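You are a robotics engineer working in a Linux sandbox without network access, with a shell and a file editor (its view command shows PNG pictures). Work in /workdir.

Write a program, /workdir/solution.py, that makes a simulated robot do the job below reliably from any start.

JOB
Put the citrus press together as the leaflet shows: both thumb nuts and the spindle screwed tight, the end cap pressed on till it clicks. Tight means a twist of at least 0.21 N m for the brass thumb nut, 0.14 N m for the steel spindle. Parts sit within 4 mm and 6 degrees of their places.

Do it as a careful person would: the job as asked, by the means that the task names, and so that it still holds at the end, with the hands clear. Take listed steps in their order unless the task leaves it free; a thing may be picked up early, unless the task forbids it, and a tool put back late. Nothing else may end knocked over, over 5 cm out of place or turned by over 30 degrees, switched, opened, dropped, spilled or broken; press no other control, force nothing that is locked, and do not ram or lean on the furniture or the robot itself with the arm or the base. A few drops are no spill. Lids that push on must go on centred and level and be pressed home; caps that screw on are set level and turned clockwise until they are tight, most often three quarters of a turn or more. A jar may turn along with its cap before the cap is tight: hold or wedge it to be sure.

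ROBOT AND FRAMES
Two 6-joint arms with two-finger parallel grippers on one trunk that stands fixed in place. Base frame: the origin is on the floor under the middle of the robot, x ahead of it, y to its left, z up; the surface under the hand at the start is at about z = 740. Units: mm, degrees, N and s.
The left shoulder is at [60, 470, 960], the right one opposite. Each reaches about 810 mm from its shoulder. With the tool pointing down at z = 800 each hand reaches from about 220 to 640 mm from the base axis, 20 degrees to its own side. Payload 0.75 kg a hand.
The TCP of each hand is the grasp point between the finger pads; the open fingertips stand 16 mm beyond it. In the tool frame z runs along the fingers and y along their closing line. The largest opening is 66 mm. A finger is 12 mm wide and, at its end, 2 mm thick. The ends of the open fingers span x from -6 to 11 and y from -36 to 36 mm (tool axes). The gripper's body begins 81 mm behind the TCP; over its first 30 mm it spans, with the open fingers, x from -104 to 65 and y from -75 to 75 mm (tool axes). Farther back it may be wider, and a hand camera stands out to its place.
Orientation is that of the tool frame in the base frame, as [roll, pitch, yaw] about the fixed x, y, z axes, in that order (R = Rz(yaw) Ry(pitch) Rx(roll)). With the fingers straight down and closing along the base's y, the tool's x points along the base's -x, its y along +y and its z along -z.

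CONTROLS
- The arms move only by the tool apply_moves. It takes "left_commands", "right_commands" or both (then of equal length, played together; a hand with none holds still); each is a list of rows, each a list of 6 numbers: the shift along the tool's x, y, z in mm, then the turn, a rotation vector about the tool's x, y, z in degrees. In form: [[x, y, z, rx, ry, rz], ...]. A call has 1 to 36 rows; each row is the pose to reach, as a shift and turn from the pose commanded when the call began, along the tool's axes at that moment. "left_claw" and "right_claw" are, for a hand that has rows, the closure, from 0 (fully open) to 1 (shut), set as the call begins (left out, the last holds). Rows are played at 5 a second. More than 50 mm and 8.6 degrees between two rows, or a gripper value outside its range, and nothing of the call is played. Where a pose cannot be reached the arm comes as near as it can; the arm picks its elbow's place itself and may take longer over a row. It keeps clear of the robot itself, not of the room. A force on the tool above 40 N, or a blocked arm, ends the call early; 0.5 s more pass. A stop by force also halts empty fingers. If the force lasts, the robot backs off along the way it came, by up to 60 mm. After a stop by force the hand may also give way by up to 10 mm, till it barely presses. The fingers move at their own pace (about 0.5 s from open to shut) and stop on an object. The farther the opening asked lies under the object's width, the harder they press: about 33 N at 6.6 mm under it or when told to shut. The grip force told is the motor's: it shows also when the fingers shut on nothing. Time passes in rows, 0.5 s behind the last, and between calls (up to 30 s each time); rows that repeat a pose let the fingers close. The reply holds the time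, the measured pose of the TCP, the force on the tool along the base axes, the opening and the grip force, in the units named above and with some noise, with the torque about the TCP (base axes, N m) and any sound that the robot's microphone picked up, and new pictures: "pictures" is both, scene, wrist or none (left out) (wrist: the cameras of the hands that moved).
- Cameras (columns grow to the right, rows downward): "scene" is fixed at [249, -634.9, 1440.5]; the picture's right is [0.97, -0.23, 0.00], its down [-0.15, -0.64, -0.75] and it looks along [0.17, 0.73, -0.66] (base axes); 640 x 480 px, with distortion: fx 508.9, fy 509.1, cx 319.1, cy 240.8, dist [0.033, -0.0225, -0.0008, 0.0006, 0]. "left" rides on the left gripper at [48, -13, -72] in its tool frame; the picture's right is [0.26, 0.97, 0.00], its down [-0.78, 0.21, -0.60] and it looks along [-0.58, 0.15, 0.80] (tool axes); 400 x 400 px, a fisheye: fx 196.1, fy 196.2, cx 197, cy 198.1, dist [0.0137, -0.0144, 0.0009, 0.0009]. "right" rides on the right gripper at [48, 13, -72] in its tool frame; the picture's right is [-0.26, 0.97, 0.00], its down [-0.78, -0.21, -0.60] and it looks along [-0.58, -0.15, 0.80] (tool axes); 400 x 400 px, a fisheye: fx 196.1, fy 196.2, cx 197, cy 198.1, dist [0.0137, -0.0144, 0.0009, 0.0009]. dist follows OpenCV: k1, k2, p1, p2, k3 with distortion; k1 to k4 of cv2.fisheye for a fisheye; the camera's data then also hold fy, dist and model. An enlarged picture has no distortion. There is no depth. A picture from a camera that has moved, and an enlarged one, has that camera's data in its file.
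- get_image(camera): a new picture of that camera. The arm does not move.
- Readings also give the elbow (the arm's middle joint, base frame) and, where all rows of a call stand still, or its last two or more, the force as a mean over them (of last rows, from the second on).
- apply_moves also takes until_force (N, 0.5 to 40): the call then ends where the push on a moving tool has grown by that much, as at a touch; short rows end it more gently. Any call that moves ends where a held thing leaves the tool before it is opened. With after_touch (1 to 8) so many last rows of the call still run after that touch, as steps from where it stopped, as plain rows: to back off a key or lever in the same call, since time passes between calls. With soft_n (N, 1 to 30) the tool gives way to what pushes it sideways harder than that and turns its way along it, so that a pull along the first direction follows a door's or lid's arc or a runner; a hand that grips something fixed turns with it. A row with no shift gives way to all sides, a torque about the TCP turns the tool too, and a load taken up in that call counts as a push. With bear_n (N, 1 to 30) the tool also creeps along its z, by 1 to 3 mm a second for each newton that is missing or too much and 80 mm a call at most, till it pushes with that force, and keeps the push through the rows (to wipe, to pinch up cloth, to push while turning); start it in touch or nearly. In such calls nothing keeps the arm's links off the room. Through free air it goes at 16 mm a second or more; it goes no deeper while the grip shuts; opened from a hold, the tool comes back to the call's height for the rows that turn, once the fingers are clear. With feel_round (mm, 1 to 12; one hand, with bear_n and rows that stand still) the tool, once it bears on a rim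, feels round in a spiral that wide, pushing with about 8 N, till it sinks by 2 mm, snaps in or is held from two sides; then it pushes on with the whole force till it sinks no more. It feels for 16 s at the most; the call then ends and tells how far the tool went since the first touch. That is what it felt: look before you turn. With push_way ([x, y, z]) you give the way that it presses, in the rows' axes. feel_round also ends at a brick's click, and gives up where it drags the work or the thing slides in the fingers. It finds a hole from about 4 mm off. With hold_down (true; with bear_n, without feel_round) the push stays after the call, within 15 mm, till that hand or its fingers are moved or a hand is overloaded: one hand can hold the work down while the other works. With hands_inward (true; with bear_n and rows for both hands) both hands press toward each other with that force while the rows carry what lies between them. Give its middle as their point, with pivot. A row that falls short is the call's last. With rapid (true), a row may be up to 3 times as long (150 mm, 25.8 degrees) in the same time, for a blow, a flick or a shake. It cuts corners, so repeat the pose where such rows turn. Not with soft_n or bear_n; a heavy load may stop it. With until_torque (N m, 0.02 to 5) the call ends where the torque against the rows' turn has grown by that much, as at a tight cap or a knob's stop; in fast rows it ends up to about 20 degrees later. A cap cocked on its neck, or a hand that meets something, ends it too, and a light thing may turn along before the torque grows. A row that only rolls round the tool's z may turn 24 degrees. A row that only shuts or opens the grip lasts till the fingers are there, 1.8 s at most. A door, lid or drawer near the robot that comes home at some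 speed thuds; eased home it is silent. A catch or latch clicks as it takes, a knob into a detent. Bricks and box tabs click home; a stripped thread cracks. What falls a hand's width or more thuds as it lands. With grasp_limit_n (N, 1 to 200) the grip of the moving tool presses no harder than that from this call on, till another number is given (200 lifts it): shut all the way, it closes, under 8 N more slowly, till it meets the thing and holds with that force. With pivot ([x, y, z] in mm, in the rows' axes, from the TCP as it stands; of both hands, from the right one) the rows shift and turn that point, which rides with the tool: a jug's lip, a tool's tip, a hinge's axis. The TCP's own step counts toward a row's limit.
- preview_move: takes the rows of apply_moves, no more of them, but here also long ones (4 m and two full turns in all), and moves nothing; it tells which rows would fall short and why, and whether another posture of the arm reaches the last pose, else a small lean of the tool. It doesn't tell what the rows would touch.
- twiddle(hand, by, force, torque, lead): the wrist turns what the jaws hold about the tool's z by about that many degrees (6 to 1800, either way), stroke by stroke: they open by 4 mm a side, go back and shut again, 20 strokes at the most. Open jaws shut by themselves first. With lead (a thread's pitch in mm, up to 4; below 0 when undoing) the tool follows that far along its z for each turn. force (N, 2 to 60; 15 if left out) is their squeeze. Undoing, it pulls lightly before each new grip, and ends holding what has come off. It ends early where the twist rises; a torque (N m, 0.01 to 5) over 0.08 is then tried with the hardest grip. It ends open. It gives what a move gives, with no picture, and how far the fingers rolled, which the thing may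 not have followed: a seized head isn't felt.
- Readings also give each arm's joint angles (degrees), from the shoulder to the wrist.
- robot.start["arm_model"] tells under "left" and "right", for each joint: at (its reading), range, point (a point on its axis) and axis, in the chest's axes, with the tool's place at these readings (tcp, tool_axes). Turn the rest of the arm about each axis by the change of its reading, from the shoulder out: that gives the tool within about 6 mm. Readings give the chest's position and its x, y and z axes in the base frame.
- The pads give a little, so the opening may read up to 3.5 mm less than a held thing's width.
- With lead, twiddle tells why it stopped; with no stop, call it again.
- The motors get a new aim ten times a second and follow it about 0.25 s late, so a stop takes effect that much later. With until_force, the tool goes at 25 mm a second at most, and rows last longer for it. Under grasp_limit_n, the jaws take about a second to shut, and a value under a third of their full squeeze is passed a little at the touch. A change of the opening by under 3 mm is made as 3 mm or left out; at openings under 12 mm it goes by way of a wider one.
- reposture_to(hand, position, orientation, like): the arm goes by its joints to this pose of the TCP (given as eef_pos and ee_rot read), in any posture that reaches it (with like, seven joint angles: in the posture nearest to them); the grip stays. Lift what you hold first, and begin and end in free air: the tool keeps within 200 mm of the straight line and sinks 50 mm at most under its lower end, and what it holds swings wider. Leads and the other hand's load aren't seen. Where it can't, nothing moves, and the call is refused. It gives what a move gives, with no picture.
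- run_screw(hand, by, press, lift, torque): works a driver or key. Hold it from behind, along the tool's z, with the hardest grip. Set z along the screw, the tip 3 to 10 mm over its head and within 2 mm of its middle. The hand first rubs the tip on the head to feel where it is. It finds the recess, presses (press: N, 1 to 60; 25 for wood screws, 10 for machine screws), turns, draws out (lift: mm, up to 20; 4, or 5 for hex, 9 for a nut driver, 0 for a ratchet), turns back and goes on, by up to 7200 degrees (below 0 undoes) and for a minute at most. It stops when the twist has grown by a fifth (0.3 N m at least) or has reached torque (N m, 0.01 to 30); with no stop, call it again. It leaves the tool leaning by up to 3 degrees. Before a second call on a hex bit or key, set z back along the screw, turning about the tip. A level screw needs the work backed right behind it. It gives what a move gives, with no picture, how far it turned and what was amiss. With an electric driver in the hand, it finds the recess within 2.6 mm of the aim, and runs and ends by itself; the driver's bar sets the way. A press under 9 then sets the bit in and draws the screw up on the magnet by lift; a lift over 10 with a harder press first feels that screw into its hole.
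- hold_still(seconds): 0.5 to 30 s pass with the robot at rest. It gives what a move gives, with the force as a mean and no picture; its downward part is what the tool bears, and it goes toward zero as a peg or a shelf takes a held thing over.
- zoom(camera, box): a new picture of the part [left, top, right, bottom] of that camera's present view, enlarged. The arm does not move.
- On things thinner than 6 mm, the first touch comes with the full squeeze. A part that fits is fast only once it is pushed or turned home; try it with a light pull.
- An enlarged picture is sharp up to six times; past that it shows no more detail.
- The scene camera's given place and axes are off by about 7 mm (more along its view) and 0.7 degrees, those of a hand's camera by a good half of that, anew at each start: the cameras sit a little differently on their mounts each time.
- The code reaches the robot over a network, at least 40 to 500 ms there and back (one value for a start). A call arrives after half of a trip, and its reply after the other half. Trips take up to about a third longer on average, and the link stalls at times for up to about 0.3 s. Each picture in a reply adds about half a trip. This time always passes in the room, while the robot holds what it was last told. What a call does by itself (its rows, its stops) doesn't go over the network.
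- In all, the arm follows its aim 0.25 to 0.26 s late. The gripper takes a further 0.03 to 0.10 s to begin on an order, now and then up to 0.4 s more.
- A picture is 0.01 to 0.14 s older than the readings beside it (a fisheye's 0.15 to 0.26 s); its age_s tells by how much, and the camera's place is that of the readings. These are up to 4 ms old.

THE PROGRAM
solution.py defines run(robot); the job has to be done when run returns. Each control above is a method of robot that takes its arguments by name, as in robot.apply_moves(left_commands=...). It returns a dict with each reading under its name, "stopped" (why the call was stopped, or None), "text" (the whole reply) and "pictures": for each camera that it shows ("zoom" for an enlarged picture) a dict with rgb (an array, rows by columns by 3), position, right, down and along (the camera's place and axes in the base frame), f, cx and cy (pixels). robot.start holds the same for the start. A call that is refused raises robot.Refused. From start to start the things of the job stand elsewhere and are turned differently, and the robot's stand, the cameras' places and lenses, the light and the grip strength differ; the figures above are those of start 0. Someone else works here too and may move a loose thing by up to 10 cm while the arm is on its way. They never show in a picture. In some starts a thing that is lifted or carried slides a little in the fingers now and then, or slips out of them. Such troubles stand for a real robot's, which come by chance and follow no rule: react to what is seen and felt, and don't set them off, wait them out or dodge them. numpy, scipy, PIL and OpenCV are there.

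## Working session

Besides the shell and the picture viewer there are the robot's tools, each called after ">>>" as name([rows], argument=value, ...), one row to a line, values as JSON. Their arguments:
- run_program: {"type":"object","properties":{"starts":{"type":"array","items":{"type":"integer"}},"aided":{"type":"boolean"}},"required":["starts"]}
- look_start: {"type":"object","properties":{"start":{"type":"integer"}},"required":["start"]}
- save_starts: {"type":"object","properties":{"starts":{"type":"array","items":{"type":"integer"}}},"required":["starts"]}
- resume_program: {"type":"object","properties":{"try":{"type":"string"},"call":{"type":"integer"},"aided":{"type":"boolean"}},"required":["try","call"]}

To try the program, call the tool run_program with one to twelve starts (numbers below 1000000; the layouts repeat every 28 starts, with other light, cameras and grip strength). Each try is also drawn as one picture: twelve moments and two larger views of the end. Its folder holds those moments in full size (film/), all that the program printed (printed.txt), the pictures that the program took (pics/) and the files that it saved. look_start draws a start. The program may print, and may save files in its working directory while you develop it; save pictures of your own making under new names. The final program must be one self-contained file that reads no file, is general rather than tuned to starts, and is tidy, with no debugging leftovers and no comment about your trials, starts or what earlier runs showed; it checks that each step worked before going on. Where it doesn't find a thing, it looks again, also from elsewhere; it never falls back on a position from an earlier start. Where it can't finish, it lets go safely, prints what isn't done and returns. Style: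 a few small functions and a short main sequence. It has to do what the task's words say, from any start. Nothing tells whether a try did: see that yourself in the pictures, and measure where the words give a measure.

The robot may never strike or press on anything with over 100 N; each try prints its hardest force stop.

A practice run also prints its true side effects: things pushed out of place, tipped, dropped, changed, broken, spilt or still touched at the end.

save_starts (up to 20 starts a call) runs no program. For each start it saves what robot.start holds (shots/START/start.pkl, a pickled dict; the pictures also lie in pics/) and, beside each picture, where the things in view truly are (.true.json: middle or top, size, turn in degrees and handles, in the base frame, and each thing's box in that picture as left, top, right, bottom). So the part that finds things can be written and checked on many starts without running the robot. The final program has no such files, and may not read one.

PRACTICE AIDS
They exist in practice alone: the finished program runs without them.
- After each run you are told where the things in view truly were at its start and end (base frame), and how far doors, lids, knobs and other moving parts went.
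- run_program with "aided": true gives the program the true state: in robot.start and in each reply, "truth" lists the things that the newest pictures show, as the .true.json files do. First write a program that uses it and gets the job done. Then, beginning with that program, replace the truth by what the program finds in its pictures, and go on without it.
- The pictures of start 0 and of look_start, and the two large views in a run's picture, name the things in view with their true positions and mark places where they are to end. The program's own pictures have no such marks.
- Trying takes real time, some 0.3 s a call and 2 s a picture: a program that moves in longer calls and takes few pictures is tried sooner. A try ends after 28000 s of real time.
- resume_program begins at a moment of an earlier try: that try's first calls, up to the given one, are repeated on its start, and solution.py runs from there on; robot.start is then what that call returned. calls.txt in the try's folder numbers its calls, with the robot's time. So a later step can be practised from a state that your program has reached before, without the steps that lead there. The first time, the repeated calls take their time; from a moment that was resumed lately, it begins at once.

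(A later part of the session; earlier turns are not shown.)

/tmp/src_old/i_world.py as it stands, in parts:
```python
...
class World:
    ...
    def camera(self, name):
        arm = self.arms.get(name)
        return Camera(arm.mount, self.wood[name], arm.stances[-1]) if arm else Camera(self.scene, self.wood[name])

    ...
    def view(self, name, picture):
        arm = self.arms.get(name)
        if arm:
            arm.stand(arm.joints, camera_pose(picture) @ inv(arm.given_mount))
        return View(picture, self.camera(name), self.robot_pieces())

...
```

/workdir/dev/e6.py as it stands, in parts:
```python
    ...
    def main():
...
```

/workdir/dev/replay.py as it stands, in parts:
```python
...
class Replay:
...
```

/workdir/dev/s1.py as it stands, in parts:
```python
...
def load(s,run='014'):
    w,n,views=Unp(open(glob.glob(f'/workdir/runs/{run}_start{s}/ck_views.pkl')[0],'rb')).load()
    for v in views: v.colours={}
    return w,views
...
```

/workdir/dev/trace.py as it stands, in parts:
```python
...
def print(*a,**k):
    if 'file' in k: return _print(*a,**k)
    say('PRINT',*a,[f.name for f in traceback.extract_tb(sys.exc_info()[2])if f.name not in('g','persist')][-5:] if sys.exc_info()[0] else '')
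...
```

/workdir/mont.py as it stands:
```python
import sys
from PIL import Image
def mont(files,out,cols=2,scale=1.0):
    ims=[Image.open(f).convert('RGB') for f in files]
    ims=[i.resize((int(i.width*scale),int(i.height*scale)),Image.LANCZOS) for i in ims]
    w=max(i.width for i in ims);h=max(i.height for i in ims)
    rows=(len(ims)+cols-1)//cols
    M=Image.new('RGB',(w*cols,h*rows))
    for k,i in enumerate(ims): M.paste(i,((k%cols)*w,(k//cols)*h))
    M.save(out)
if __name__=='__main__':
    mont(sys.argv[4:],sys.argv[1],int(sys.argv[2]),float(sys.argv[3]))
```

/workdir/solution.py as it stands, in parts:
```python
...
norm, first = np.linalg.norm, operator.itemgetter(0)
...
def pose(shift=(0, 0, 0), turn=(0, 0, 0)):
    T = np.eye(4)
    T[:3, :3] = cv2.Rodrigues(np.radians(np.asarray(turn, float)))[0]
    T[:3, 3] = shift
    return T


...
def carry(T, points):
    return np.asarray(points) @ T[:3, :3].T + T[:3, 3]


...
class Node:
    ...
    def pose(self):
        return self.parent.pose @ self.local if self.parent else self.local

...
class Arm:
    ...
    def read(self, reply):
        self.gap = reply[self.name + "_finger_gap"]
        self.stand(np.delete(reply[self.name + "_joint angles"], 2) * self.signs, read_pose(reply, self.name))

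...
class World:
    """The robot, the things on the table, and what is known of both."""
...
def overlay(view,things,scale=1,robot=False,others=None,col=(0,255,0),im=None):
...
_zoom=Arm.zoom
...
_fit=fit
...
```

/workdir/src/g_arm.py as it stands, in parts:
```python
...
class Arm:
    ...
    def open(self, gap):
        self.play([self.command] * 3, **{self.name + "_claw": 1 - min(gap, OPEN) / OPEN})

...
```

```bash
cd /workdir && grep -n "" runs/031_start0/dbg.txt | awk -F'#' '{split($2,a," "); if (a[1]>=950 && a[1]<=1005 || a[1]>=1068 && a[1]<=1092) print}' | cut -c1-170; python3 - <<'E'
import pickle,numpy as np
L=pickle.load(open('/workdir/runs/031_start0/log.pkl','rb'))
for c,k,b,r,n in L:
    if n in(1000,):print(n,{x:(y if 'commands' not in x else [round(q[5]) for q in y]) for x,y in k.items()},r['text'][:1200])
E
```

```text
787:1283.8 #950     go l by [-0.3 -0.7  4.2] err [1.2 0.8 0.2] 0.13 F [ 1. -1. -2.] 
788:1287.1 #952   cal l 952 None
789:1287.1 #952   look l r36 bridge 0.85 n191 s2.0; plate 0.74 n151 s1.5; nut 0.72 n214 s2.0
790:1287.1 #953   look r r36 X base 0.40 n21 s0.9; bridge 0.66 n195 s1.0; plate 0.55 n235 s1.8; nut 0.53 n60 s0.7
791:1287.1 #953   AT [-57.79   0.24 228.9 ] tilt 1.0 base [377.17  85.67]
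792:1290.0 #954     go l by [ -0.7   0.4 -20.6] err [-1.1 -0.2  2.9] 0.29 F [ 3. -6.  1.] 
793:1291.0 #955     go l by [ 1.1  0.2 -2.9] err [ 0.   0.4 -0.6] 0.26 F [-1.  2.  1.] 
794:1296.6 #956   ROLL 310 twist -0.01 lag 0.2 28.8 15.7 [1.0, -3.0, 2.7]
795:1301.5 #958   cal l 958 None
796:1301.5 #958   look l r36 bridge 0.95 n166 s4.9; plate 0.79 n152 s1.9; nut 0.73 n203 s1.3
797:1301.5 #959   look r r36 X base 0.34 n20 s1.2; bridge 0.69 n189 s0.9; plate 0.56 n246 s1.7; nut 0.55 n53 s1.0
798:1301.5 #959   AT [-57.82   0.11 227.75] tilt 1.6 base [377.2   85.64]
799:1303.8 #960     go l by [ 0.2 -1.7  2.1] err [-0.5  0.2  1.1] 0.13 F [ 4. -6.  0.] 
800:1304.8 #961     go l by [ 0.5 -0.2 -1.1] err [ 1.1 -1.   0.3] 0.35 F [-3.  5. -2.] 
801:1305.8 #962     go l by [-1.1  1.  -0.3] err [ 0.4  0.8 -1. ] 0.20 F [ 4. -6.  1.] 
802:1306.7 #963     go l by [-0.4 -0.8  1. ] err [ 1.8 -1.   3.8] 0.73 F [ 2. -1. -1.] 
803:1307.7 #964     go l by [-1.8  1.  -3.8] err [-0.1  0.5 -1.5] 0.36 F [-0. -1.  1.] 
804:1313.4 #965   ROLL 310 twist -0.03 lag 0.3 29.1 12.9 [1.3, -0.7, 3.0]
805:1318.2 #967   look l r36 base 0.63 n23 s2.2; bridge 0.53 n159 s0.7; plate 0.35 n171 s3.7; X nut 0.66 n206 s6.3
806:1318.2 #968   look r r36 X base 0.39 n19 s1.4; bridge 0.69 n181 s1.3; plate 0.58 n238 s1.6; nut 0.68 n51 s0.8
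807:1318.2 #968   AT [-57.96   0.22 226.87] tilt 1.5 base [376.88  86.35]
808:1321.1 #969     go l by [0.7 1.7 6.8] err [ 0.2 -0.6  2.8] 0.46 F [ 0. -1. -2.] 
809:1322.0 #970     go l by [-0.2  0.6 -2.8] err [0.1 0.2 1.7] 0.30 F [0. 1. 1.] 
810:1323.0 #971     go l by [-0.1 -0.2 -1.7] err [-0.   0.3  0.9] 0.24 F [-1.  1.  1.] 
811:1328.8 #972   ROLL 310 twist 0.01 lag 0.3 29.4 13.1 [0.4, -0.1, 4.0]
812:1333.5 #974   look l r36 base 0.72 n31 s0.7; X bridge 0.95 n177 s5.4; plate 0.73 n157 s0.8; nut 0.70 n207 s0.7
813:1333.5 #975   look r r36 X base 0.41 n17 s1.2; bridge 0.71 n184 s1.1; plate 0.57 n254 s1.4; nut 0.63 n49 s0.7
814:1333.5 #975   AT [-58.03   0.06 225.68] tilt 1.5 base [377.12  86.05]
815:1336.2 #976     go l by [ 3.5 -3.2 -0.3] err [0.  0.2 0.1] 0.16 F [-3.  5. -1.] 
816:1342.2 #977   ROLL 309 twist -0.02 lag 0.2 29.4 12.1 [-1.3, 1.4, 6.3]
817:1347.1 #979   look l r36 base 0.53 n20 s0.6; bridge 0.93 n166 s4.5; plate 0.78 n160 s1.9; nut 0.72 n208 s0.7
818:1347.1 #980   look r r36 X base 0.44 n17 s1.3; bridge 0.71 n180 s0.8; plate 0.57 n257 s1.3; nut 0.54 n51 s0.8
819:1347.1 #980   AT [-58.01  -0.08 224.71] tilt 1.8 base [377.17  86.05]
820:1349.6 #981     go l by [-1.5  1.6 -0.5] err [-0.9 -0.3 -0.3] 0.26 F [ 3. -6.  1.] 
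821:1355.2 #982   ROLL 310 twist 0.01 lag 0.3 29.1 12.2 [6.2, -6.9, -0.7]
822:1360.2 #984   look l r36 base 0.53 n25 s2.8; X bridge 0.93 n176 s5.3; plate 0.74 n161 s3.0; nut 0.75 n203 s1.0
823:1360.2 #985   look r r36 X base 0.44 n17 s1.5; bridge 0.72 n180 s0.9; plate 0.57 n258 s1.2; nut 0.59 n44 s1.0
824:1360.2 #985   AT [-58.03  -0.15 223.77] tilt 1.7 base [377.2   85.88]
825:1362.8 #986     go l by [ 0.9 -1.  -2.9] err [-0.6 -0.1  0.9] 0.38 F [-2.  4. -1.] 
826:1368.4 #987   ROLL 310 twist 0.01 lag 0.6 28.6 16.0 [-0.1, -1.2, 5.9]
827:1373.3 #989   look l r36 base 0.59 n39 s0.8; bridge 0.97 n170 s4.2; plate 0.75 n160 s1.9; nut 0.69 n211 s0.5
828:1373.3 #990   look r r36 X base 0.43 n15 s1.3; bridge 0.72 n183 s0.8; plate 0.55 n259 s1.0; nut 0.62 n45 s1.0
829:1373.3 #990   AT [-58.07  -0.16 222.58] tilt 1.8 base [377.26  85.9 ]
830:1375.9 #991     go l by [1.1 0.7 0.2] err [0.  0.7 0.2] 0.24 F [ 3. -7.  1.] 
831:1381.5 #992   ROLL 309 twist 0.05 lag 0.5 28.8 15.3 [2.0, -3.2, 0.2]
832:1386.5 #994   look l r36 base 0.68 n31 s0.8; bridge 0.94 n176 s4.3; plate 0.79 n154 s1.8; nut 0.72 n205 s0.4
833:1386.5 #995   look r r36 base 0.52 n15 s1.4; bridge 0.74 n181 s2.2; plate 0.60 n249 s1.7; nut 0.59 n47 s1.8
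834:1386.5 #995   AT [-58.21  -0.03 221.51] tilt 1.9 base [377.7   86.07]
835:1389.0 #996     go l by [ 0.7 -1.4 -3.4] err [ 0.2 -1.7  2.8] 0.76 F [0. 1. 1.] 
836:1389.9 #997     go l by [-0.2  1.7 -2.8] err [-0.4  0.7 -1.4] 0.13 F [-1.  1.  1.] 
837:1390.9 #998     go l by [ 0.4 -0.7  1.4] err [-0.8 -0.1 -1.4] 0.20 F [-2.  4. -1.] 
838:1391.9 #999     go l by [0.8 0.1 1.4] err [-0.8  0.1 -0.3] 0.20 F [ 0. -0. -0.] 
839:1397.6 #1000 apply_moves STOPPED stopped in row 21 (left hand): the held thing left the tool; the commanded pose is now the measured one
840:1397.6 #1000 PRINT Trouble: stopped in row 21 (left hand): the held thing left the tool; the commanded pose is now the measured one ['screw_on', 'roll']
841:1400.3 #1002     go l by [ 0.  0. 15.] err [-0.8 -0.2  4.1] 0.20 F [-1.  2. -1.] 
842:1409.2 #1004     follow l 38 to [-57.  29.  54.  -0.  97.   1.] dq [-0.1 -0.3 -0.2 -0.   0.2 -0.3]
843:1409.2 #1004     go l by [-8.5 -0.3 22. ] err [-1.3 -0.2  4. ] 0.37 F [-4.  5. -2.] 
844:1413.0 #1005     follow l 15 to [  5. -20. 117. -39.  82.  91.] dq [-0.2  0.3 -0.4  0.3 -0.1  0.2]
856:1448.5 #1070   cal r 1070 base 0.67 n136 s0.7
857:1453.7 #1077     follow r 18 to [ 28. -14. 111.  35.  61. -64.] dq [-0.1  0.1 -0.  -0.1  0.4 -0.2]
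858:1453.7 #1077 base(377,85,-0) handw(525,419,0) bridg(378,85,207) brack(378,85,105) sleev(426,116,20) cap(303,221,0) dish(378,84,14) rack(498,-170,-0) sleev(328,55,20) 
859:1459.0 #1078     follow l 15 to [-57.  29.  56.   0.  95.   1.] dq [-0.2  0.6 -0.6 -0.1  0.   0. ]
860:1460.2 #1080   look l r36 base 0.80 n74 s0.7; bridge 0.90 n220 s3.8; plate 0.81 n148 s2.5; nut 0.66 n206 s2.3
861:1460.2 #1081   cal r 1081 None
862:1460.2 #1081   look r r36 bridge 0.72 n181 s1.4; plate 0.60 n253 s1.5; nut 0.55 n32 s0.4
863:1460.2 #1081   AT [-57.88   0.15 221.  ] tilt 0.2 base [377.07  85.31]
864:1462.5 #1082     go l by [  1.9   2.9 -26.4] err [-0.9 -1.3 -0.6] 0.35 F [ 4. -7.  0.] 
865:1463.4 #1083     go l by [0.9 1.3 0.6] err [-0.  -0.1 -0.1] 0.13 F [ 3. -5.  1.] 
866:1466.8 #1085   look l r36 base 0.74 n27 s0.7; bridge 0.94 n199 s4.9; plate 0.78 n153 s3.2; nut 0.68 n212 s2.1
867:1466.8 #1086   cal r 1086 None
868:1466.8 #1086   look r r36 bridge 0.71 n184 s1.1; plate 0.58 n246 s1.0; nut 0.55 n33 s1.2
869:1466.8 #1086   AT [-57.89  -0.04 221.06] tilt 1.8 base [376.98  85.57]
870:1469.4 #1087     go l by [ -0.2  -0.4 -14. ] err [-1.2 -0.3  0.5] 0.26 F [ 3. -5. -0.] 
871:1470.4 #1088     go l by [ 1.2  0.3 -0.5] err [-0.2 -0.2  0.4] 0.10 F [-3.  4. -1.] 
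872:1474.1 #1089 apply_moves STOPPED stopped in row 10 (left hand): the held thing left the tool; the commanded pose is now the measured one
873:1474.1 #1089 PRINT Trouble: stopped in row 10 (left hand): the held thing left the tool; the commanded pose is now the measured one ['screw_on', 'roll']
874:1477.0 #1091     go l by [ 0.  0. 15.] err [ 0.5 -2.6  2.2] 1.01 F [ 1. -2. -2.] 
875:1480.2 #1092     go l by [13.1  5.2 20.8] err [-1.1  0.2  7.5] 0.49 F [-2.  4. -2.] 
1000 {'left_commands': [0, 0, 0, 0, 21, 41, 62, 83, 103, 124, 145, 165, 186, 206, 227, 248, 268, 289, 310, 310, 310], 'left_claw': 1.0, 'grasp_limit_n': 15} time_s: 1397.6
left_eef_pos: [342.4, 49.0, 989.0]
left_ee_rot: [-178.9, -5.1, -32.1]
left_ft_force: [3.4, -4.2, -0.3]
left_mean force: [5.73, -5.16, 2.06]
left_ft_torque: [-0.01, 0.03, 0.03]
left_finger_gap: 11.8
left_grasp_force: 6.7
left_joint angles: [57.4, 27.8, 0.0, 64.1, -3.2, 84.0, -154.5]
left_elbow: [163.8, 307.9, 1198.1]
right_eef_pos: [331.0, -210.6, 1067.3]
right_ee_rot: [-177.8, 37.9, -97.3]
right_ft_force: [0.4, 0.3, -0.4]
right_mean force: [-0.09, -0.54, -0.24]
right_ft_torque: [-0.02, 0.02, 0.03]
right_finger_gap: 35.6
right_grasp_force: 0.1
right_joint angles: [29.3, -13.7, 0.0, 111.5, 32.8, 60.0, -63.9]
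right_elbow: [49.4, -476.0, 1266.1]
left joints allow a turn about the tool's z of: [20.0, -330.0]
chest position: [0.2, -0.1, 960.0]
chest axes: [[1.0, 0.0, -0.0001], [0.0, 1.0, 0.0002], [0.0001, -0.0002, 1.0]]
stopped in row 21 (left hand): the held thing left the tool; the commanded pose is now the measured one
```

```bash
cd /workdir && grep -E "ROLL|AT |STOPPED" runs/031_start3/dbg.txt | cut -c1-150 | head -120
```

```text
1237.3 #835   AT [-57.87   0.34 228.91] tilt 0.4 base [372.67  97.27]
1243.4 #839   AT [-58.01   0.07 228.82] tilt 0.9 base [372.77  97.78]
1255.3 #844   ROLL 309 twist 0.02 lag 0.3 28.9 15.3 [-3.5, 1.5, -0.4]
1260.8 #847   AT [-58.16  -0.05 227.84] tilt 0.6 base [372.84  97.86]
1268.9 #849   ROLL 310 twist 0.01 lag 0.4 28.9 15.4 [2.0, -2.8, 0.7]
1273.9 #852   AT [-58.26  -0.17 226.77] tilt 0.7 base [372.92  98.05]
1282.2 #854   ROLL 309 twist 0.02 lag 0.6 28.9 15.8 [0.5, -2.0, 3.0]
1287.2 #857   AT [-58.29  -0.23 225.76] tilt 0.8 base [373.04  98.25]
1295.6 #859   ROLL 310 twist 0.00 lag 0.4 28.9 15.9 [4.3, -6.0, -0.5]
1301.0 #862   AT [-58.24  -0.26 224.78] tilt 0.7 base [373.07  98.38]
1309.0 #864   ROLL 309 twist -0.01 lag 0.2 29.2 15.6 [-5.4, 4.4, 1.9]
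1314.5 #867   AT [-58.31  -0.31 223.75] tilt 0.8 base [373.17  98.43]
1325.9 #872   ROLL 310 twist 0.00 lag 0.4 29.2 15.3 [-3.5, 3.1, 0.1]
1331.3 #875   AT [-58.29  -0.18 222.51] tilt 0.9 base [373.18  98.4 ]
1343.1 #880   ROLL 309 twist 0.05 lag 1.0 28.9 15.5 [-1.6, 0.9, 1.7]
1348.2 #883   AT [-58.22  -0.16 221.45] tilt 0.9 base [373.17  98.53]
1356.3 #886 apply_moves STOPPED stopped in row 10 (left hand): the held thing left the tool; the commanded pose is now the measured one
1419.3 #962   AT [-57.96   0.15 221.05] tilt 0.6 base [371.78  97.28]
1427.6 #968   AT [-58.1    0.18 221.22] tilt 0.7 base [374.85  97.83]
1436.9 #971 apply_moves STOPPED stopped in row 12 (left hand): the held thing left the tool; the commanded pose is now the measured one
1496.6 #1046   AT [-58.12   0.29 221.32] tilt 0.8 base [373.05  97.49]
1506.2 #1053   AT [-58.12   0.17 221.02] tilt 0.9 base [373.16  97.54]
1516.4 #1056 apply_moves STOPPED stopped in row 21 (left hand): the held thing left the tool; the commanded pose is now the measured one
1583.9 #1136   AT [-58.04   0.26 221.28] tilt 0.9 base [371.91  96.33]
1591.3 #1141   AT [-58.09   0.12 220.97] tilt 1.1 base [372.24  96.44]
1604.5 #1147   ROLL 310 twist 0.19 lag 1.8 29.2 14.2 [4.0, -6.5, 1.3]
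1610.0 #1150   AT [-58.13   0.05 220.99] tilt 0.4 base [372.4  96.4]
1619.6 #1156   ROLL 2 twist 0.14 lag 1.7 28.9 32.0 [-1.5, 0.1, 2.2]
1620.8 #1157   ROLL 2 twist 0.20 lag 1.9 28.9 32.1 [-0.2, 1.1, 2.8]
1622.1 #1158   ROLL 2 twist 0.11 lag 1.1 28.9 31.2 [0.0, -0.4, 2.8]
1623.3 #1159   ROLL 2 twist 0.13 lag 1.7 28.9 31.5 [-1.1, 0.8, 1.5]
1624.6 #1160   ROLL 2 twist 0.16 lag 1.7 28.5 31.0 [-1.1, 2.7, 0.8]
1625.8 #1161   ROLL 2 twist 0.23 lag 1.7 28.5 30.6 [-2.1, 2.2, 3.2]
1627.0 #1162   ROLL 2 twist 0.25 lag 2.4 28.5 30.1 [-0.4, 0.0, 3.0]
1628.3 #1163   ROLL 2 twist 0.37 lag 2.9 28.5 30.2 [-0.4, 1.0, 2.7]
1696.5 #1211   AT [ 58.04  -0.15 228.54] tilt 0.2 base [372.21  96.69]
1702.0 #1215   AT [ 57.88  -0.05 228.84] tilt 0.4 base [372.36  96.6 ]
1711.4 #1218   ROLL 310 twist -0.01 lag 0.4 28.9 15.1 [-3.5, 2.8, 0.4]
1716.7 #1221   AT [ 57.92  -0.08 227.81] tilt 0.5 base [372.37  96.65]
1724.8 #1223   ROLL 310 twist 0.00 lag 0.3 28.9 15.0 [5.4, -3.9, 0.3]
1730.3 #1226   AT [ 57.92  -0.06 226.68] tilt 0.6 base [372.54  96.36]
1739.9 #1229   ROLL 310 twist 0.00 lag 0.5 28.9 16.2 [-1.5, 1.6, 4.8]
1745.3 #1232   AT [ 57.91  -0.04 225.58] tilt 0.6 base [371.72  96.39]
1754.0 #1234   ROLL 310 twist -0.01 lag 0.3 29.2 15.8 [2.2, -2.5, -2.5]
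1759.5 #1237   AT [ 57.95  -0.   224.57] tilt 0.5 base [371.97  96.96]
1769.6 #1241   ROLL 309 twist -0.01 lag 0.2 29.2 15.3 [5.8, -4.8, -0.2]
1775.0 #1244   AT [ 58.01  -0.02 223.56] tilt 0.6 base [372.16  97.7 ]
1787.5 #1250   ROLL 310 twist -0.01 lag 0.4 28.9 15.7 [-1.1, 1.4, 1.2]
1792.6 #1253   AT [ 58.04  -0.02 222.49] tilt 0.6 base [372.34  98.13]
1805.1 #1259   ROLL 310 twist 0.04 lag 0.8 28.5 14.9 [0.5, -1.6, 0.1]
1810.2 #1262   AT [ 58.06  -0.03 221.33] tilt 0.7 base [372.37  98.35]
1822.6 #1267 apply_moves STOPPED stopped in row 20 (left hand): the held thing left the tool; the commanded pose is now the measured one
1891.8 #1349   AT [ 58.09   0.19 221.2 ] tilt 0.3 base [372.41 108.31]
1900.3 #1355   AT [ 58.     0.11 221.27] tilt 0.3 base [372.65 108.67]
1911.2 #1359 apply_moves STOPPED stopped in row 20 (left hand): the held thing left the tool; the commanded pose is now the measured one
1979.7 #1436   AT [ 58.06   0.11 221.15] tilt 0.7 base [372.37 109.39]
1986.1 #1440   AT [ 58.04   0.04 221.31] tilt 0.3 base [372.45 109.94]
1996.1 #1443   ROLL 309 twist 0.14 lag 1.4 28.9 12.1 [-5.3, 5.1, 0.4]
2002.0 #1446   AT [ 57.99  -0.06 221.38] tilt 0.7 base [372.49 110.54]
2007.5 #1448   ROLL 2 twist 0.19 lag 1.7 28.5 31.9 [1.3, -2.2, -0.7]
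2008.7 #1449   ROLL 2 twist 0.34 lag 2.5 28.5 32.3 [2.0, -2.2, -0.4]
2088.7 #1498   AT [ -0.42  -0.56 202.64] tilt 0.3 base [372.54 110.36]
2098.6 #1505   AT [ -0.4   -0.37 202.84] tilt 0.3 base [372.71 110.61]
2108.2 #1508   ROLL 310 twist -0.01 lag 0.7 26.3 14.9 [-5.4, 7.0, 0.1]
2114.1 #1511   AT [ -0.42  -0.33 201.56] tilt 0.4 base [372.85 110.65]
2123.8 #1514   ROLL 310 twist 0.00 lag 0.6 25.9 15.7 [-0.9, 1.1, 1.7]
2128.9 #1517   AT [ -0.53  -0.31 200.31] tilt 0.4 base [373.24 110.76]
2139.3 #1521   ROLL 310 twist 0.01 lag 0.3 25.9 15.8 [1.5, -3.2, -3.4]
2145.0 #1524   AT [ -0.58  -0.24 199.01] tilt 0.6 base [373.18 110.8 ]
2158.3 #1530   ROLL 310 twist -0.06 lag 0.5 26.3 15.3 [0.6, -0.5, 0.2]
2163.4 #1533   AT [ -0.64  -0.21 197.7 ] tilt 0.6 base [373.11 110.73]
2174.4 #1537   ROLL 310 twist 0.00 lag 0.7 26.3 15.2 [0.1, -2.4, 3.7]
2179.8 #1540   AT [ -0.65  -0.21 196.41] tilt 0.7 base [373.24 110.89]
2192.3 #1546   ROLL 309 twist -0.05 lag 0.5 25.9 15.9 [-0.1, -0.2, 3.6]
2197.8 #1549   AT [ -0.62  -0.16 195.14] tilt 0.7 base [373.24 111.03]
2206.4 #1551   ROLL 310 twist 0.17 lag 1.4 26.3 15.7 [0.7, -1.2, -0.1]
2211.5 #1554   AT [ -0.58  -0.07 193.87] tilt 0.8 base [373.25 110.98]
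2218.2 #1557   ROLL 2 twist 0.14 lag 1.3 25.9 31.9 [-4.2, 3.9, -0.1]
2219.4 #1558   ROLL 2 twist 0.20 lag 1.9 25.5 32.1 [-4.0, 3.2, -0.8]
2220.7 #1559   ROLL 2 twist 0.22 lag 2.2 25.5 31.7 [-3.6, 3.6, 0.2]
2351.6 #1638   AT [ -0.53  -0.81 249.8 ] tilt 0.7 base [373.39 110.82]
2357.1 #1643   AT [ -0.49  -0.94 249.96] tilt 1.1 base [373.31 111.04]
```

```bash
cd /workdir && cat > dl.sh <<'E'
#!/bin/bash
# dl.sh run from to
awk -F'#' -v a=$2 -v b=$3 '{split($2,x," "); if (x[1]>=a && x[1]<=b) print}' /workdir/runs/$1/dbg.txt | cut -c1-${4:-190}
E
chmod +x dl.sh; ./dl.sh 031_start0 440 470; cat runs/031_start3/printed.txt | tail -40 | cut -c1-400
```

```text
 686.8 #440     go l by [ 0.  0. 25.] err [-0.6 -0.   0.4] 0.16 F [-0.  0. -4.] 
 689.1 #441     go l by [ -2.7  -2.8 140. ] err [-0.7 -0.9  1.8] 0.52 F [-1. -1. -2.] 
 698.3 #443     follow l 39 to [  5. -20. 117. -39.  82.  91.] dq [-0.1 -0.   0.1 -0.2 -0.3  0.5]
 698.3 #444   look l r55 base 0.73 n312 s1.4; bracket 0.75 n349 s1.1; sleeve 1.00 n87 s1.8; sleeve 1.00 n68 s1.3; cone 0.82 n282 s0.2; beaker 0.73 n175 s0.9
 698.3 #445   look r r55 base 0.63 n317 s0.5; bracket 0.80 n376 s0.7; sleeve 0.90 n68 s1.0; sleeve 0.98 n55 s1.1; cone 0.67 n274 s0.9; beaker 0.54 n157 s0.4
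 698.3 #445 DONE juice cone offset [0.62 0.37 0.21] [ 0.16 -0.6   0.37]
 698.3 #445 CHECKPOINT cone
 698.3 #445 PICK pip sieve left [338. -98.] -> [510. 225. 740.] tilt 25 cost 3.2
 712.4 #447     follow l 38 to [-67.  47.  58.  12.  52. -27.] dq [-0.1  0.1 -0.4 -0.8  0.3  0.6]
 713.5 #449   look l r48 rack 0.81 n53 s0.8; sieve 0.76 n292 s0.8; spring 0.63 n56 s0.8; spring 0.65 n79 s0.6
 715.4 #450     go l by [  3.5   2.  -75.7] err [-0.1 -0.4  1.7] 0.27 F [ 0. -1.  1.] 
 715.4 #451   look l r48 rack 0.94 n67 s0.3; sieve 0.80 n314 s0.7; spring 0.59 n34 s0.1
 716.8 #452     go l by [  0.4   0.3 -15.8] err [-0.7  0.7  0.7] 0.38 F [-1.  0.  1.] 
 717.8 #453     go l by [ 0.7 -0.7 -0.7] err [-0.7  0.5 -0.9] 0.14 F [ 1. -2.  1.] 
 718.7 #454     go l by [ 0.7 -0.5  0.9] err [-0.3  0.5 -0.1] 0.15 F [-2.  4.  1.] 
 721.7 #456     go l by [ 0.  0. 15.] err [-0.7  0.5  0.4] 0.26 F [ 1. -4. -3.] 
 723.2 #457     go l by [ 1.  -0.7 74.8] err [-1.8  0.4 -0.1] 0.41 F [-0. -1. -3.] 
 723.2 #458   look l r48 rack 0.74 n245 s0.8; sieve 0.71 n281 s0.8; spring 0.60 n118 s1.0
 723.2 #458   held gap 52.1 in hand [ 1.68 -0.08 -0.14 -0.25  0.21  0.11]
 723.2 #458 PRINT Trouble: apply_moves was refused: row 20 steps farther than a row can; nothing moved ['follow', 'play', 'act', 'call', 'call']
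 725.1 #459     go l by [ 0.  0. 15.] err [-0.2  0.2 -0.6] 0.24 F [ 1. -2. -3.] 
 731.5 #460     follow l 27 to [-66.  44.  64.  -5.  47.  12.] dq [-0.   0.1 -0.1 -0.   0.   0. ]
 731.5 #461   look l r48 sieve 0.69 n283 s0.2
 733.3 #462     go l by [  0.5   2.3 -78.2] err [-0.1 -0.1  0.9] 0.29 F [ 0. -2.  1.] 
 733.3 #463   look l r48 sieve 0.69 n285 s0.1; spring 0.55 n96 s0.7
 734.5 #464     go l by [ 1.5  0.1 -6.4] err [ 0.6  0.2 -0.7] 0.75 F [-2.  4.  1.] 
 735.9 #465     go l by [-0.6 -0.2 -8.3] err [ 0.9 -0.9  3.6] 0.27 F [-3.  5.  5.] T
 738.8 #467     go l by [ 0.  0. 25.] err [-0.2  1.1  1. ] 0.13 F [ 1. -2. -2.] 
 740.4 #468     go l by [ 0.1 -3.6 68.4] err [ 1.3 -0.5  1.5] 0.43 F [ 1. -2. -3.] 
 740.4 #469   look l r48 sieve 0.74 n300 s0.8; spring 0.58 n28 s0.7; spring 0.87 n28 s0.4
 747.7 #470     follow l 31 to [  5. -20. 117. -39.  82.  91.] dq [ 0.1  0.7 -0.5  0.2  0.2 -0.2]
```

```bash
cd /workdir && ./dl.sh 031_start2 582 606; ./dl.sh 031_start0 818 832;  ./dl.sh 031_start5 165 176; ./dl.sh 031_start5 270 277;./dl.sh 031_start5 664 680
```

```text
 864.9 #583   look r r40 rack 0.81 n64 s0.8; reamer 0.55 n131 s2.9
 866.5 #584     go r by [ -0.8   0.8 -51.2] err [0.9 1.2 1.8] 0.26 F [ 2. -0.  2.] 
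 866.5 #585   look r r40 rack 0.86 n152 s3.4; reamer 0.53 n166 s3.3
 867.7 #586     go r by [-0.5  0.7 -2.3] err [-0.2  1.3 -0.1] 0.25 F [-1. -0.  2.] 
 869.5 #587     go r by [  0.2  -1.3 -34.3] err [ 1.1 -0.9 -0.5] 0.63 F [-1. -0.  2.] 
 870.5 #588     go r by [-1.1  0.9  0.5] err [0.4 0.5 0.7] 0.38 F [ 0. -0. -2.] 
 873.5 #590     go r by [ 0.  0. 15.] err [ 1.5 -0.7 -0.6] 0.23 F [ 2. -0. -5.] 
 875.1 #591     go r by [-1.8 -1.7 69.9] err [1.2 0.5 0.2] 0.19 F [-1.  1. -3.] 
 875.1 #592   look r r40 X reamer 0.42 n167 s0.9
 875.1 #593   look r r54 rack 0.67 n258 s1.8; reamer 0.65 n81 s1.9; spring 0.69 n64 s0.5
 875.1 #593   held gap 35.4 in hand [-4.76 -0.31  8.04  0.68 28.7  -0.4 ]
 885.3 #595     follow r 36 to [ 58.  34.  57.  19.  47. -27.] dq [ 0.  -0.1  0.4  0.1 -0.2 -0.5]
 885.3 #596   look l r30 base 0.73 n134 s1.3; reamer 0.49 n125 s4.7
 885.3 #597   cal r 597 None
 885.3 #597   look r r30 X reamer 0.25 n223 s2.0
 885.3 #598   cal r 598 None
 885.3 #598   look r r40 X reamer 0.24 n163 s1.9
 885.3 #599   look r r54 base 0.70 n190 s2.0; X reamer 0.43 n105 s0.9
 885.3 #599 PRINT Trouble: the reamer is not where it was ['put_in', 'fetch', 'watch', 'confirm']
 893.3 #601     follow r 16 to [ 45.  56.  49.  20.  32. -28.] dq [-0.5  0.1 -0.6  0.2 -0.2 -0.3]
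 893.3 #602   look r r40 X reamer 0.42 n131 s1.2
 893.3 #603   look r r54 reamer 0.48 n85 s0.8
 893.3 #603 PRINT Trouble: the right arm cannot go there in a straight line ['get_clear', 'put_down', 'go', 'go']
 895.2 #605   look r r40 reamer 0.46 n128 s0.9
 895.2 #605 PRINT Trouble: the right arm cannot go there in a straight line ['get_clear', 'put_down', 'go', 'go']
1158.7 #818   look l r31 nut 0.59 n256 s0.4
1159.9 #819     go l by [-0.3  2.3 -0.7] err [-0.9 -0.5  0.5] 0.15 F [-5.  2.  0.] 
1161.2 #820     go l by [  0.9   0.5 -19.5] err [-0.7 -0.1 -0.6] 0.27 F [-3.  1.  2.] 
1164.2 #822     go l by [ 0.  0. 15.] err [ 0.5  0.4 -0.1] 0.40 F [ 2. -1. -4.] 
1165.7 #823     go l by [ 0.  -0.4 76.8] err [-0.1 -0.1 -0.6] 0.44 F [ 1.  0. -4.] 
1165.7 #824   look l r31 nut 0.63 n245 s0.8
1165.7 #824   held gap 28.8 in hand [ 0.67 -0.1   0.74  0.71  1.23  0.01]
1170.5 #825     follow l 19 to [-57.  29.  55.   0.  96.   1.] dq [-0.3 -0.2  0.6  0.2 -0.4 -0.2]
1170.5 #826   cal r 826 None
1170.5 #826   look r r30 nut 0.61 n37 s1.2
1170.5 #827   look l r30 base 0.76 n39 s0.8; nut 0.62 n233 s1.9
1172.2 #828     go l by [  3.3   0.6 -21.4] err [ 0.1 -0.3  0.2] 0.33 F [ 1. -1.  1.] 
1172.2 #829   cal r 829 None
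1172.2 #829   look r r30 bridge 0.68 n177 s2.5; X nut 0.41 n44 s1.5
1172.2 #830   cal r 830 None
1172.2 #830   look r r31 bridge 0.68 n177 s1.9; X nut 0.41 n40 s1.7
1172.2 #831   cal r 831 None
1172.2 #831   look r r45 bridge 0.68 n182 s1.5; X nut 0.44 n44 s0.4
1172.2 #831 PRINT Trouble: the thumb nut is not where it was ['screw_on', 'put_in', 'pass_gate', 'watch', 'confirm']
1175.3 #832     go l by [ 0.  0. 15.] err [-0.7  0.7 -3.2] 0.29 F [-2.  4. -3.] 
 256.4 #166   look l r31 nut 0.52 n240 s0.4
 258.6 #167     go l by [  0.   -0.3 -76.9] err [ 0.7 -1.   1.2] 0.35 F [ 0. -1.  0.] 
 258.6 #168   look l r31 nut 0.59 n235 s0.1
 260.1 #169     go l by [-1.1  1.2 -7. ] err [ 1.2 -0.8  0.1] 0.23 F [-0. -1.  0.] 
 261.8 #170     go l by [-1.2  0.8 -9.1] err [ 0.4 -0.4  2.2] 0.32 F [-3.  2. 11.] T
 266.1 #172     go l by [ 0.  0. 25.] err [ 0.7 -0.6 -0.5] 0.14 F [ 0.  1. -2.] 
 267.8 #173     go l by [-1.7  1.5 65.1] err [ 1.3 -0.4  1.1] 0.41 F [ 0. -1. -2.] 
 267.8 #174   look l r31 X nut 0.35 n232 s0.6
 267.8 #175   look l r45 X nut 0.44 n157 s0.8
 267.8 #175 PRINT Trouble: the thumb nut is not where it was ['bring_base_near', 'set_down', 'put_down', 'confirm']
 375.5 #271   cal l 271 base 0.70 n612 s1.2
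 375.5 #272   cal r 272 base 0.73 n483 s0.3
 375.5 #272 TOWED [450.32  45.7 ] 101
 375.5 #272 PICK thumb nut left [330. 271.] -> [330.  60. 740.] tilt 0 cost 2.4
 390.6 #275   look l r31 X nut 0.38 n236 s0.8
 390.6 #276   look l r45 X nut 0.39 n176 s0.5
 390.6 #276 PRINT Trouble: the thumb nut is not where it was ['bring_base_near', 'set_down', 'pick', 'approach', 'confirm']
1018.4 #664   look l r32 base 0.72 n42 s0.1; bracket 0.71 n192 s1.6
1018.4 #664  gate 235 bracket offset [ 0.51 -9.78  0.37] [-0.31 -0.17 -9.98]
1022.0 #665     go l by [ -0.4   0.3 -11.5] err [-0.6 -0.1 -0.1] 0.36 F [ 4. -4. -1.] T
1022.0 #666   look r r32 base 0.79 n251 s0.8; bracket 0.91 n514 s2.1
1022.0 #667   look r r32 base 0.79 n210 s1.5; bracket 0.91 n479 s1.8
1022.0 #668   look l r32 base 0.70 n49 s0.5; bracket 0.70 n392 s2.1
1022.0 #669   look l r32 base 0.61 n57 s0.4; bracket 0.78 n173 s1.8
1025.3 #670     go l by [ 0.2  0.7 -3.3] err [-0.6 -0.2  2.1] 0.11 F [ 5. -4.  0.] 
1027.2 #671     go l by [  0.6   0.1 -13.1] err [ 0.1  0.7 -0.5] 0.16 F [-0. -0.  0.] T
1027.2 #672   look r r32 base 0.79 n257 s0.8; bracket 0.89 n482 s1.8
1027.2 #673   look r r32 base 0.79 n229 s0.9; bracket 0.90 n453 s1.8
1027.2 #674   look l r32 base 0.65 n102 s0.6; bracket 0.73 n366 s1.1
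1027.2 #675   look l r32 base 0.56 n64 s0.3; bracket 0.80 n160 s1.9
1027.2 #675  gate 206.5 bracket offset [ 0.93 -8.22  0.3 ] [ 0.36 -0.86 -8.32]
1030.7 #676 apply_moves STOPPED stopped in row 2 (left hand): the held thing left the tool; the commanded pose is now the measured one
1030.7 #676 HEARD thud
1030.7 #676 PRINT Trouble: stopped in row 2 (left hand): the held thing left the tool; the commanded pose is now the measured one ['go', 'go', 'follow', 'follow', 'play']
1033.9 #678     go l by [ 0.  0. 15.] err [ 1.6 -1.4 12.9] 1.76 F [ 3. -3. -0.] 
1035.5 #679     go l by [-3.5 -3.4 42.8] err [ 0.4 -0.5 -4.6] 0.40 F [-4.  4. -2.] 
```

```bash
cd /workdir && r=runs/031_start2; python3 mont.py v/a.jpg 4 1 $r/v0583.jpg $r/v0585.jpg $r/v0592.jpg $r/v0593.jpg $r/v0596.jpg $r/v0597.jpg $r/v0599.jpg $r/v0603.jpg runs/031_start0/v0829.jpg runs/031_start5/v0168.jpg runs/031_start5/v0174.jpg runs/031_start5/v0275.jpg; cat runs/031_start3/printed.txt | head; ls runs/031_start3 | grep -v jpg
```

```text
calls.txt
ck_beaker.pkl
ck_bracket.pkl
ck_bridge.pkl
ck_cap.pkl
ck_cone.pkl
ck_dish.pkl
ck_handwheel.pkl
ck_nut+.pkl
ck_nut-.pkl
ck_plate.pkl
ck_reamer.pkl
ck_sieve.pkl
ck_sleeve+.pkl
ck_sleeve-.pkl
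ck_spindle.pkl
ck_spring+.pkl
ck_spring-.pkl
ck_survey.pkl
ck_towed.pkl
dbg.txt
film
film.png
log.pkl
pics
printed.txt
solution.py
```

View /workdir/v/a.jpg

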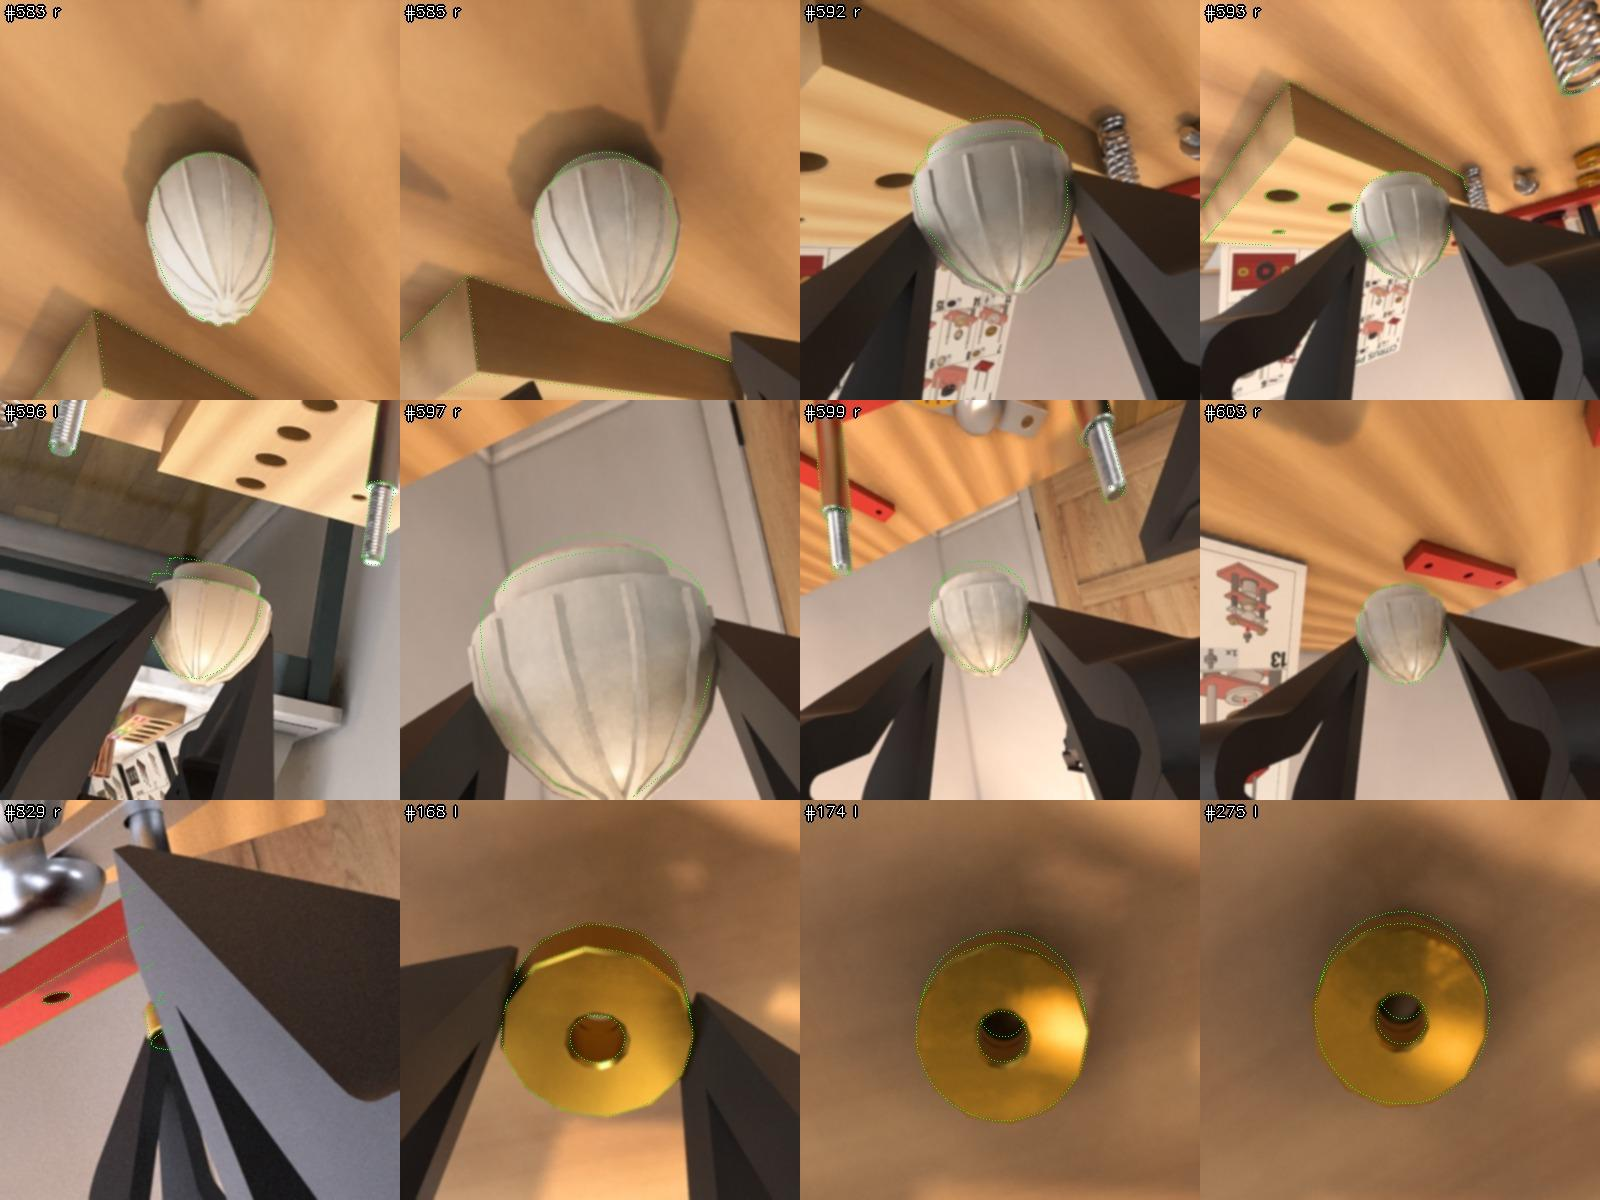

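```bash
cd /workdir && cat > dev/cases.py <<'E'
# cases.py RUN: replays a run with its own program and stores every fit of examine()
import sys,glob,pickle,os,types
run='/workdir/runs/'+sys.argv[1]
src=open(run+'/solution.py').read().split('def overlay(')[0];exec(src);exec(open('/workdir/dev/replay.py').read())
CASES=[];_fit=fit;_ex=World.examine;ON=[0]
def fit(view,kind,e,d,others,tries=0):
    s=_fit(view,kind,e,d,others,tries)
    if ON[0] and s:
        th=ON[0];CASES.append(dict(n=N[0],kind=kind.name,e=e,d=d,tries=tries,others=[(o.kind.name,o.pose) for o in others],cam=view.camera.pose,f=view.focal,c=view.centre,arm=view.camera.arm.name,
          arms=[(st.arm.side,st.joints,g) for st,g in view.arms],file=N[1],seen=tuple(s),state=[('table' if t.parent is W[0].table else 'base' if t.parent is W[0].base else 'held' if t.parent is view.camera.arm else 'other') for t in W[0].things if t not in others][0],main=norm(view.camera.pose[:3,:3]@carry(e,kind.bounds.middle)+view.camera.pose[:3,3]-th[0])<kind.bounds.radius+3))
    return s
def examine(self,arm,centre,radius,tries=2):
    W[0]=self;ON[0]=(centre,radius);r=_ex(self,arm,centre,radius,tries);ON[0]=0;return r
World.examine=examine;W=[0];N=[0,0]
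files=iter(sorted(glob.glob(f'{run}/pics/*_zoom.png'),key=lambda f:int(f.split('/')[-1].split('_')[0])))
class R(Replay):
    def __getattr__(s,c):
        f=Replay.__getattr__(s,c)
        def g(**k):
            r=f(**k);N[0]+=1
            if c=='zoom': N[1]=next(files)
            return r
        return g
try: globals()['run'],r=None,run;exec(src.split('def run(robot)')[1].join(['def main(robot)','']));main(R(r))
except (SystemExit,StopIteration) as e: print(e)
print(len(CASES),N);pickle.dump(CASES,open(f'/tmp/cases_{sys.argv[1]}.pkl','wb'))
E
(python3 dev/cases.py 031_start3 > /tmp/c3.txt 2>&1 &  python3 dev/cases.py 031_start2 > /tmp/c2.txt 2>&1; python3 dev/cases.py 031_start5 > /tmp/c5.txt 2>&1; wait); tail -n 3 /tmp/c[235].txt
```

```text
==> /tmp/c2.txt <==
                                                                                                            ~^^^
  File "<string>", line 22, in __init__
AttributeError: 'function' object has no attribute 'split'

==> /tmp/c3.txt <==
                                                                                                            ~^^^
  File "<string>", line 22, in __init__
AttributeError: 'function' object has no attribute 'split'

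==> /tmp/c5.txt <==
                                                                                                            ~^^^
  File "<string>", line 22, in __init__
AttributeError: 'function' object has no attribute 'split'
```

```bash
cd /workdir && python3 - <<'E'
s=open('dev/cases.py').read()
s=s.replace("run='/workdir/runs/'","RUN='/workdir/runs/'").replace("open(run+","open(RUN+").replace("{run}/pics","{RUN}/pics")
s=s[:s.index("try: globals")]+"try: run(R(RUN))\n"+s[s.index("except (Sys"):]
open('dev/cases.py','w').write(s)
E
(python3 dev/cases.py 031_start3 > /tmp/c3.txt 2>&1 &  python3 dev/cases.py 031_start2 > /tmp/c2.txt 2>&1; python3 dev/cases.py 031_start5 > /tmp/c5.txt 2>&1; wait); tail -n 3 /tmp/c[235].txt
```

```text
==> /tmp/c2.txt <==
Trouble: the right arm cannot go there in a straight line
Given up (too many tries). Not done: reamer, spring, spring, press plate, bridge, thumb nut, thumb nut, spindle, handwheel, end cap
449 [614, '/workdir/runs/031_start2/pics/664_zoom.png']

==> /tmp/c3.txt <==
Trouble: stopped in row 20 (left hand): the held thing left the tool; the commanded pose is now the measured one
The press is put together.
1323 [1652, '/workdir/runs/031_start3/pics/1721_zoom.png']

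==> /tmp/c5.txt <==
Trouble: the bracket was not found
replay diverged at 1097: asked apply_moves, recorded zoom
300 [1096, '/workdir/runs/031_start5/pics/1155_zoom.png']
```

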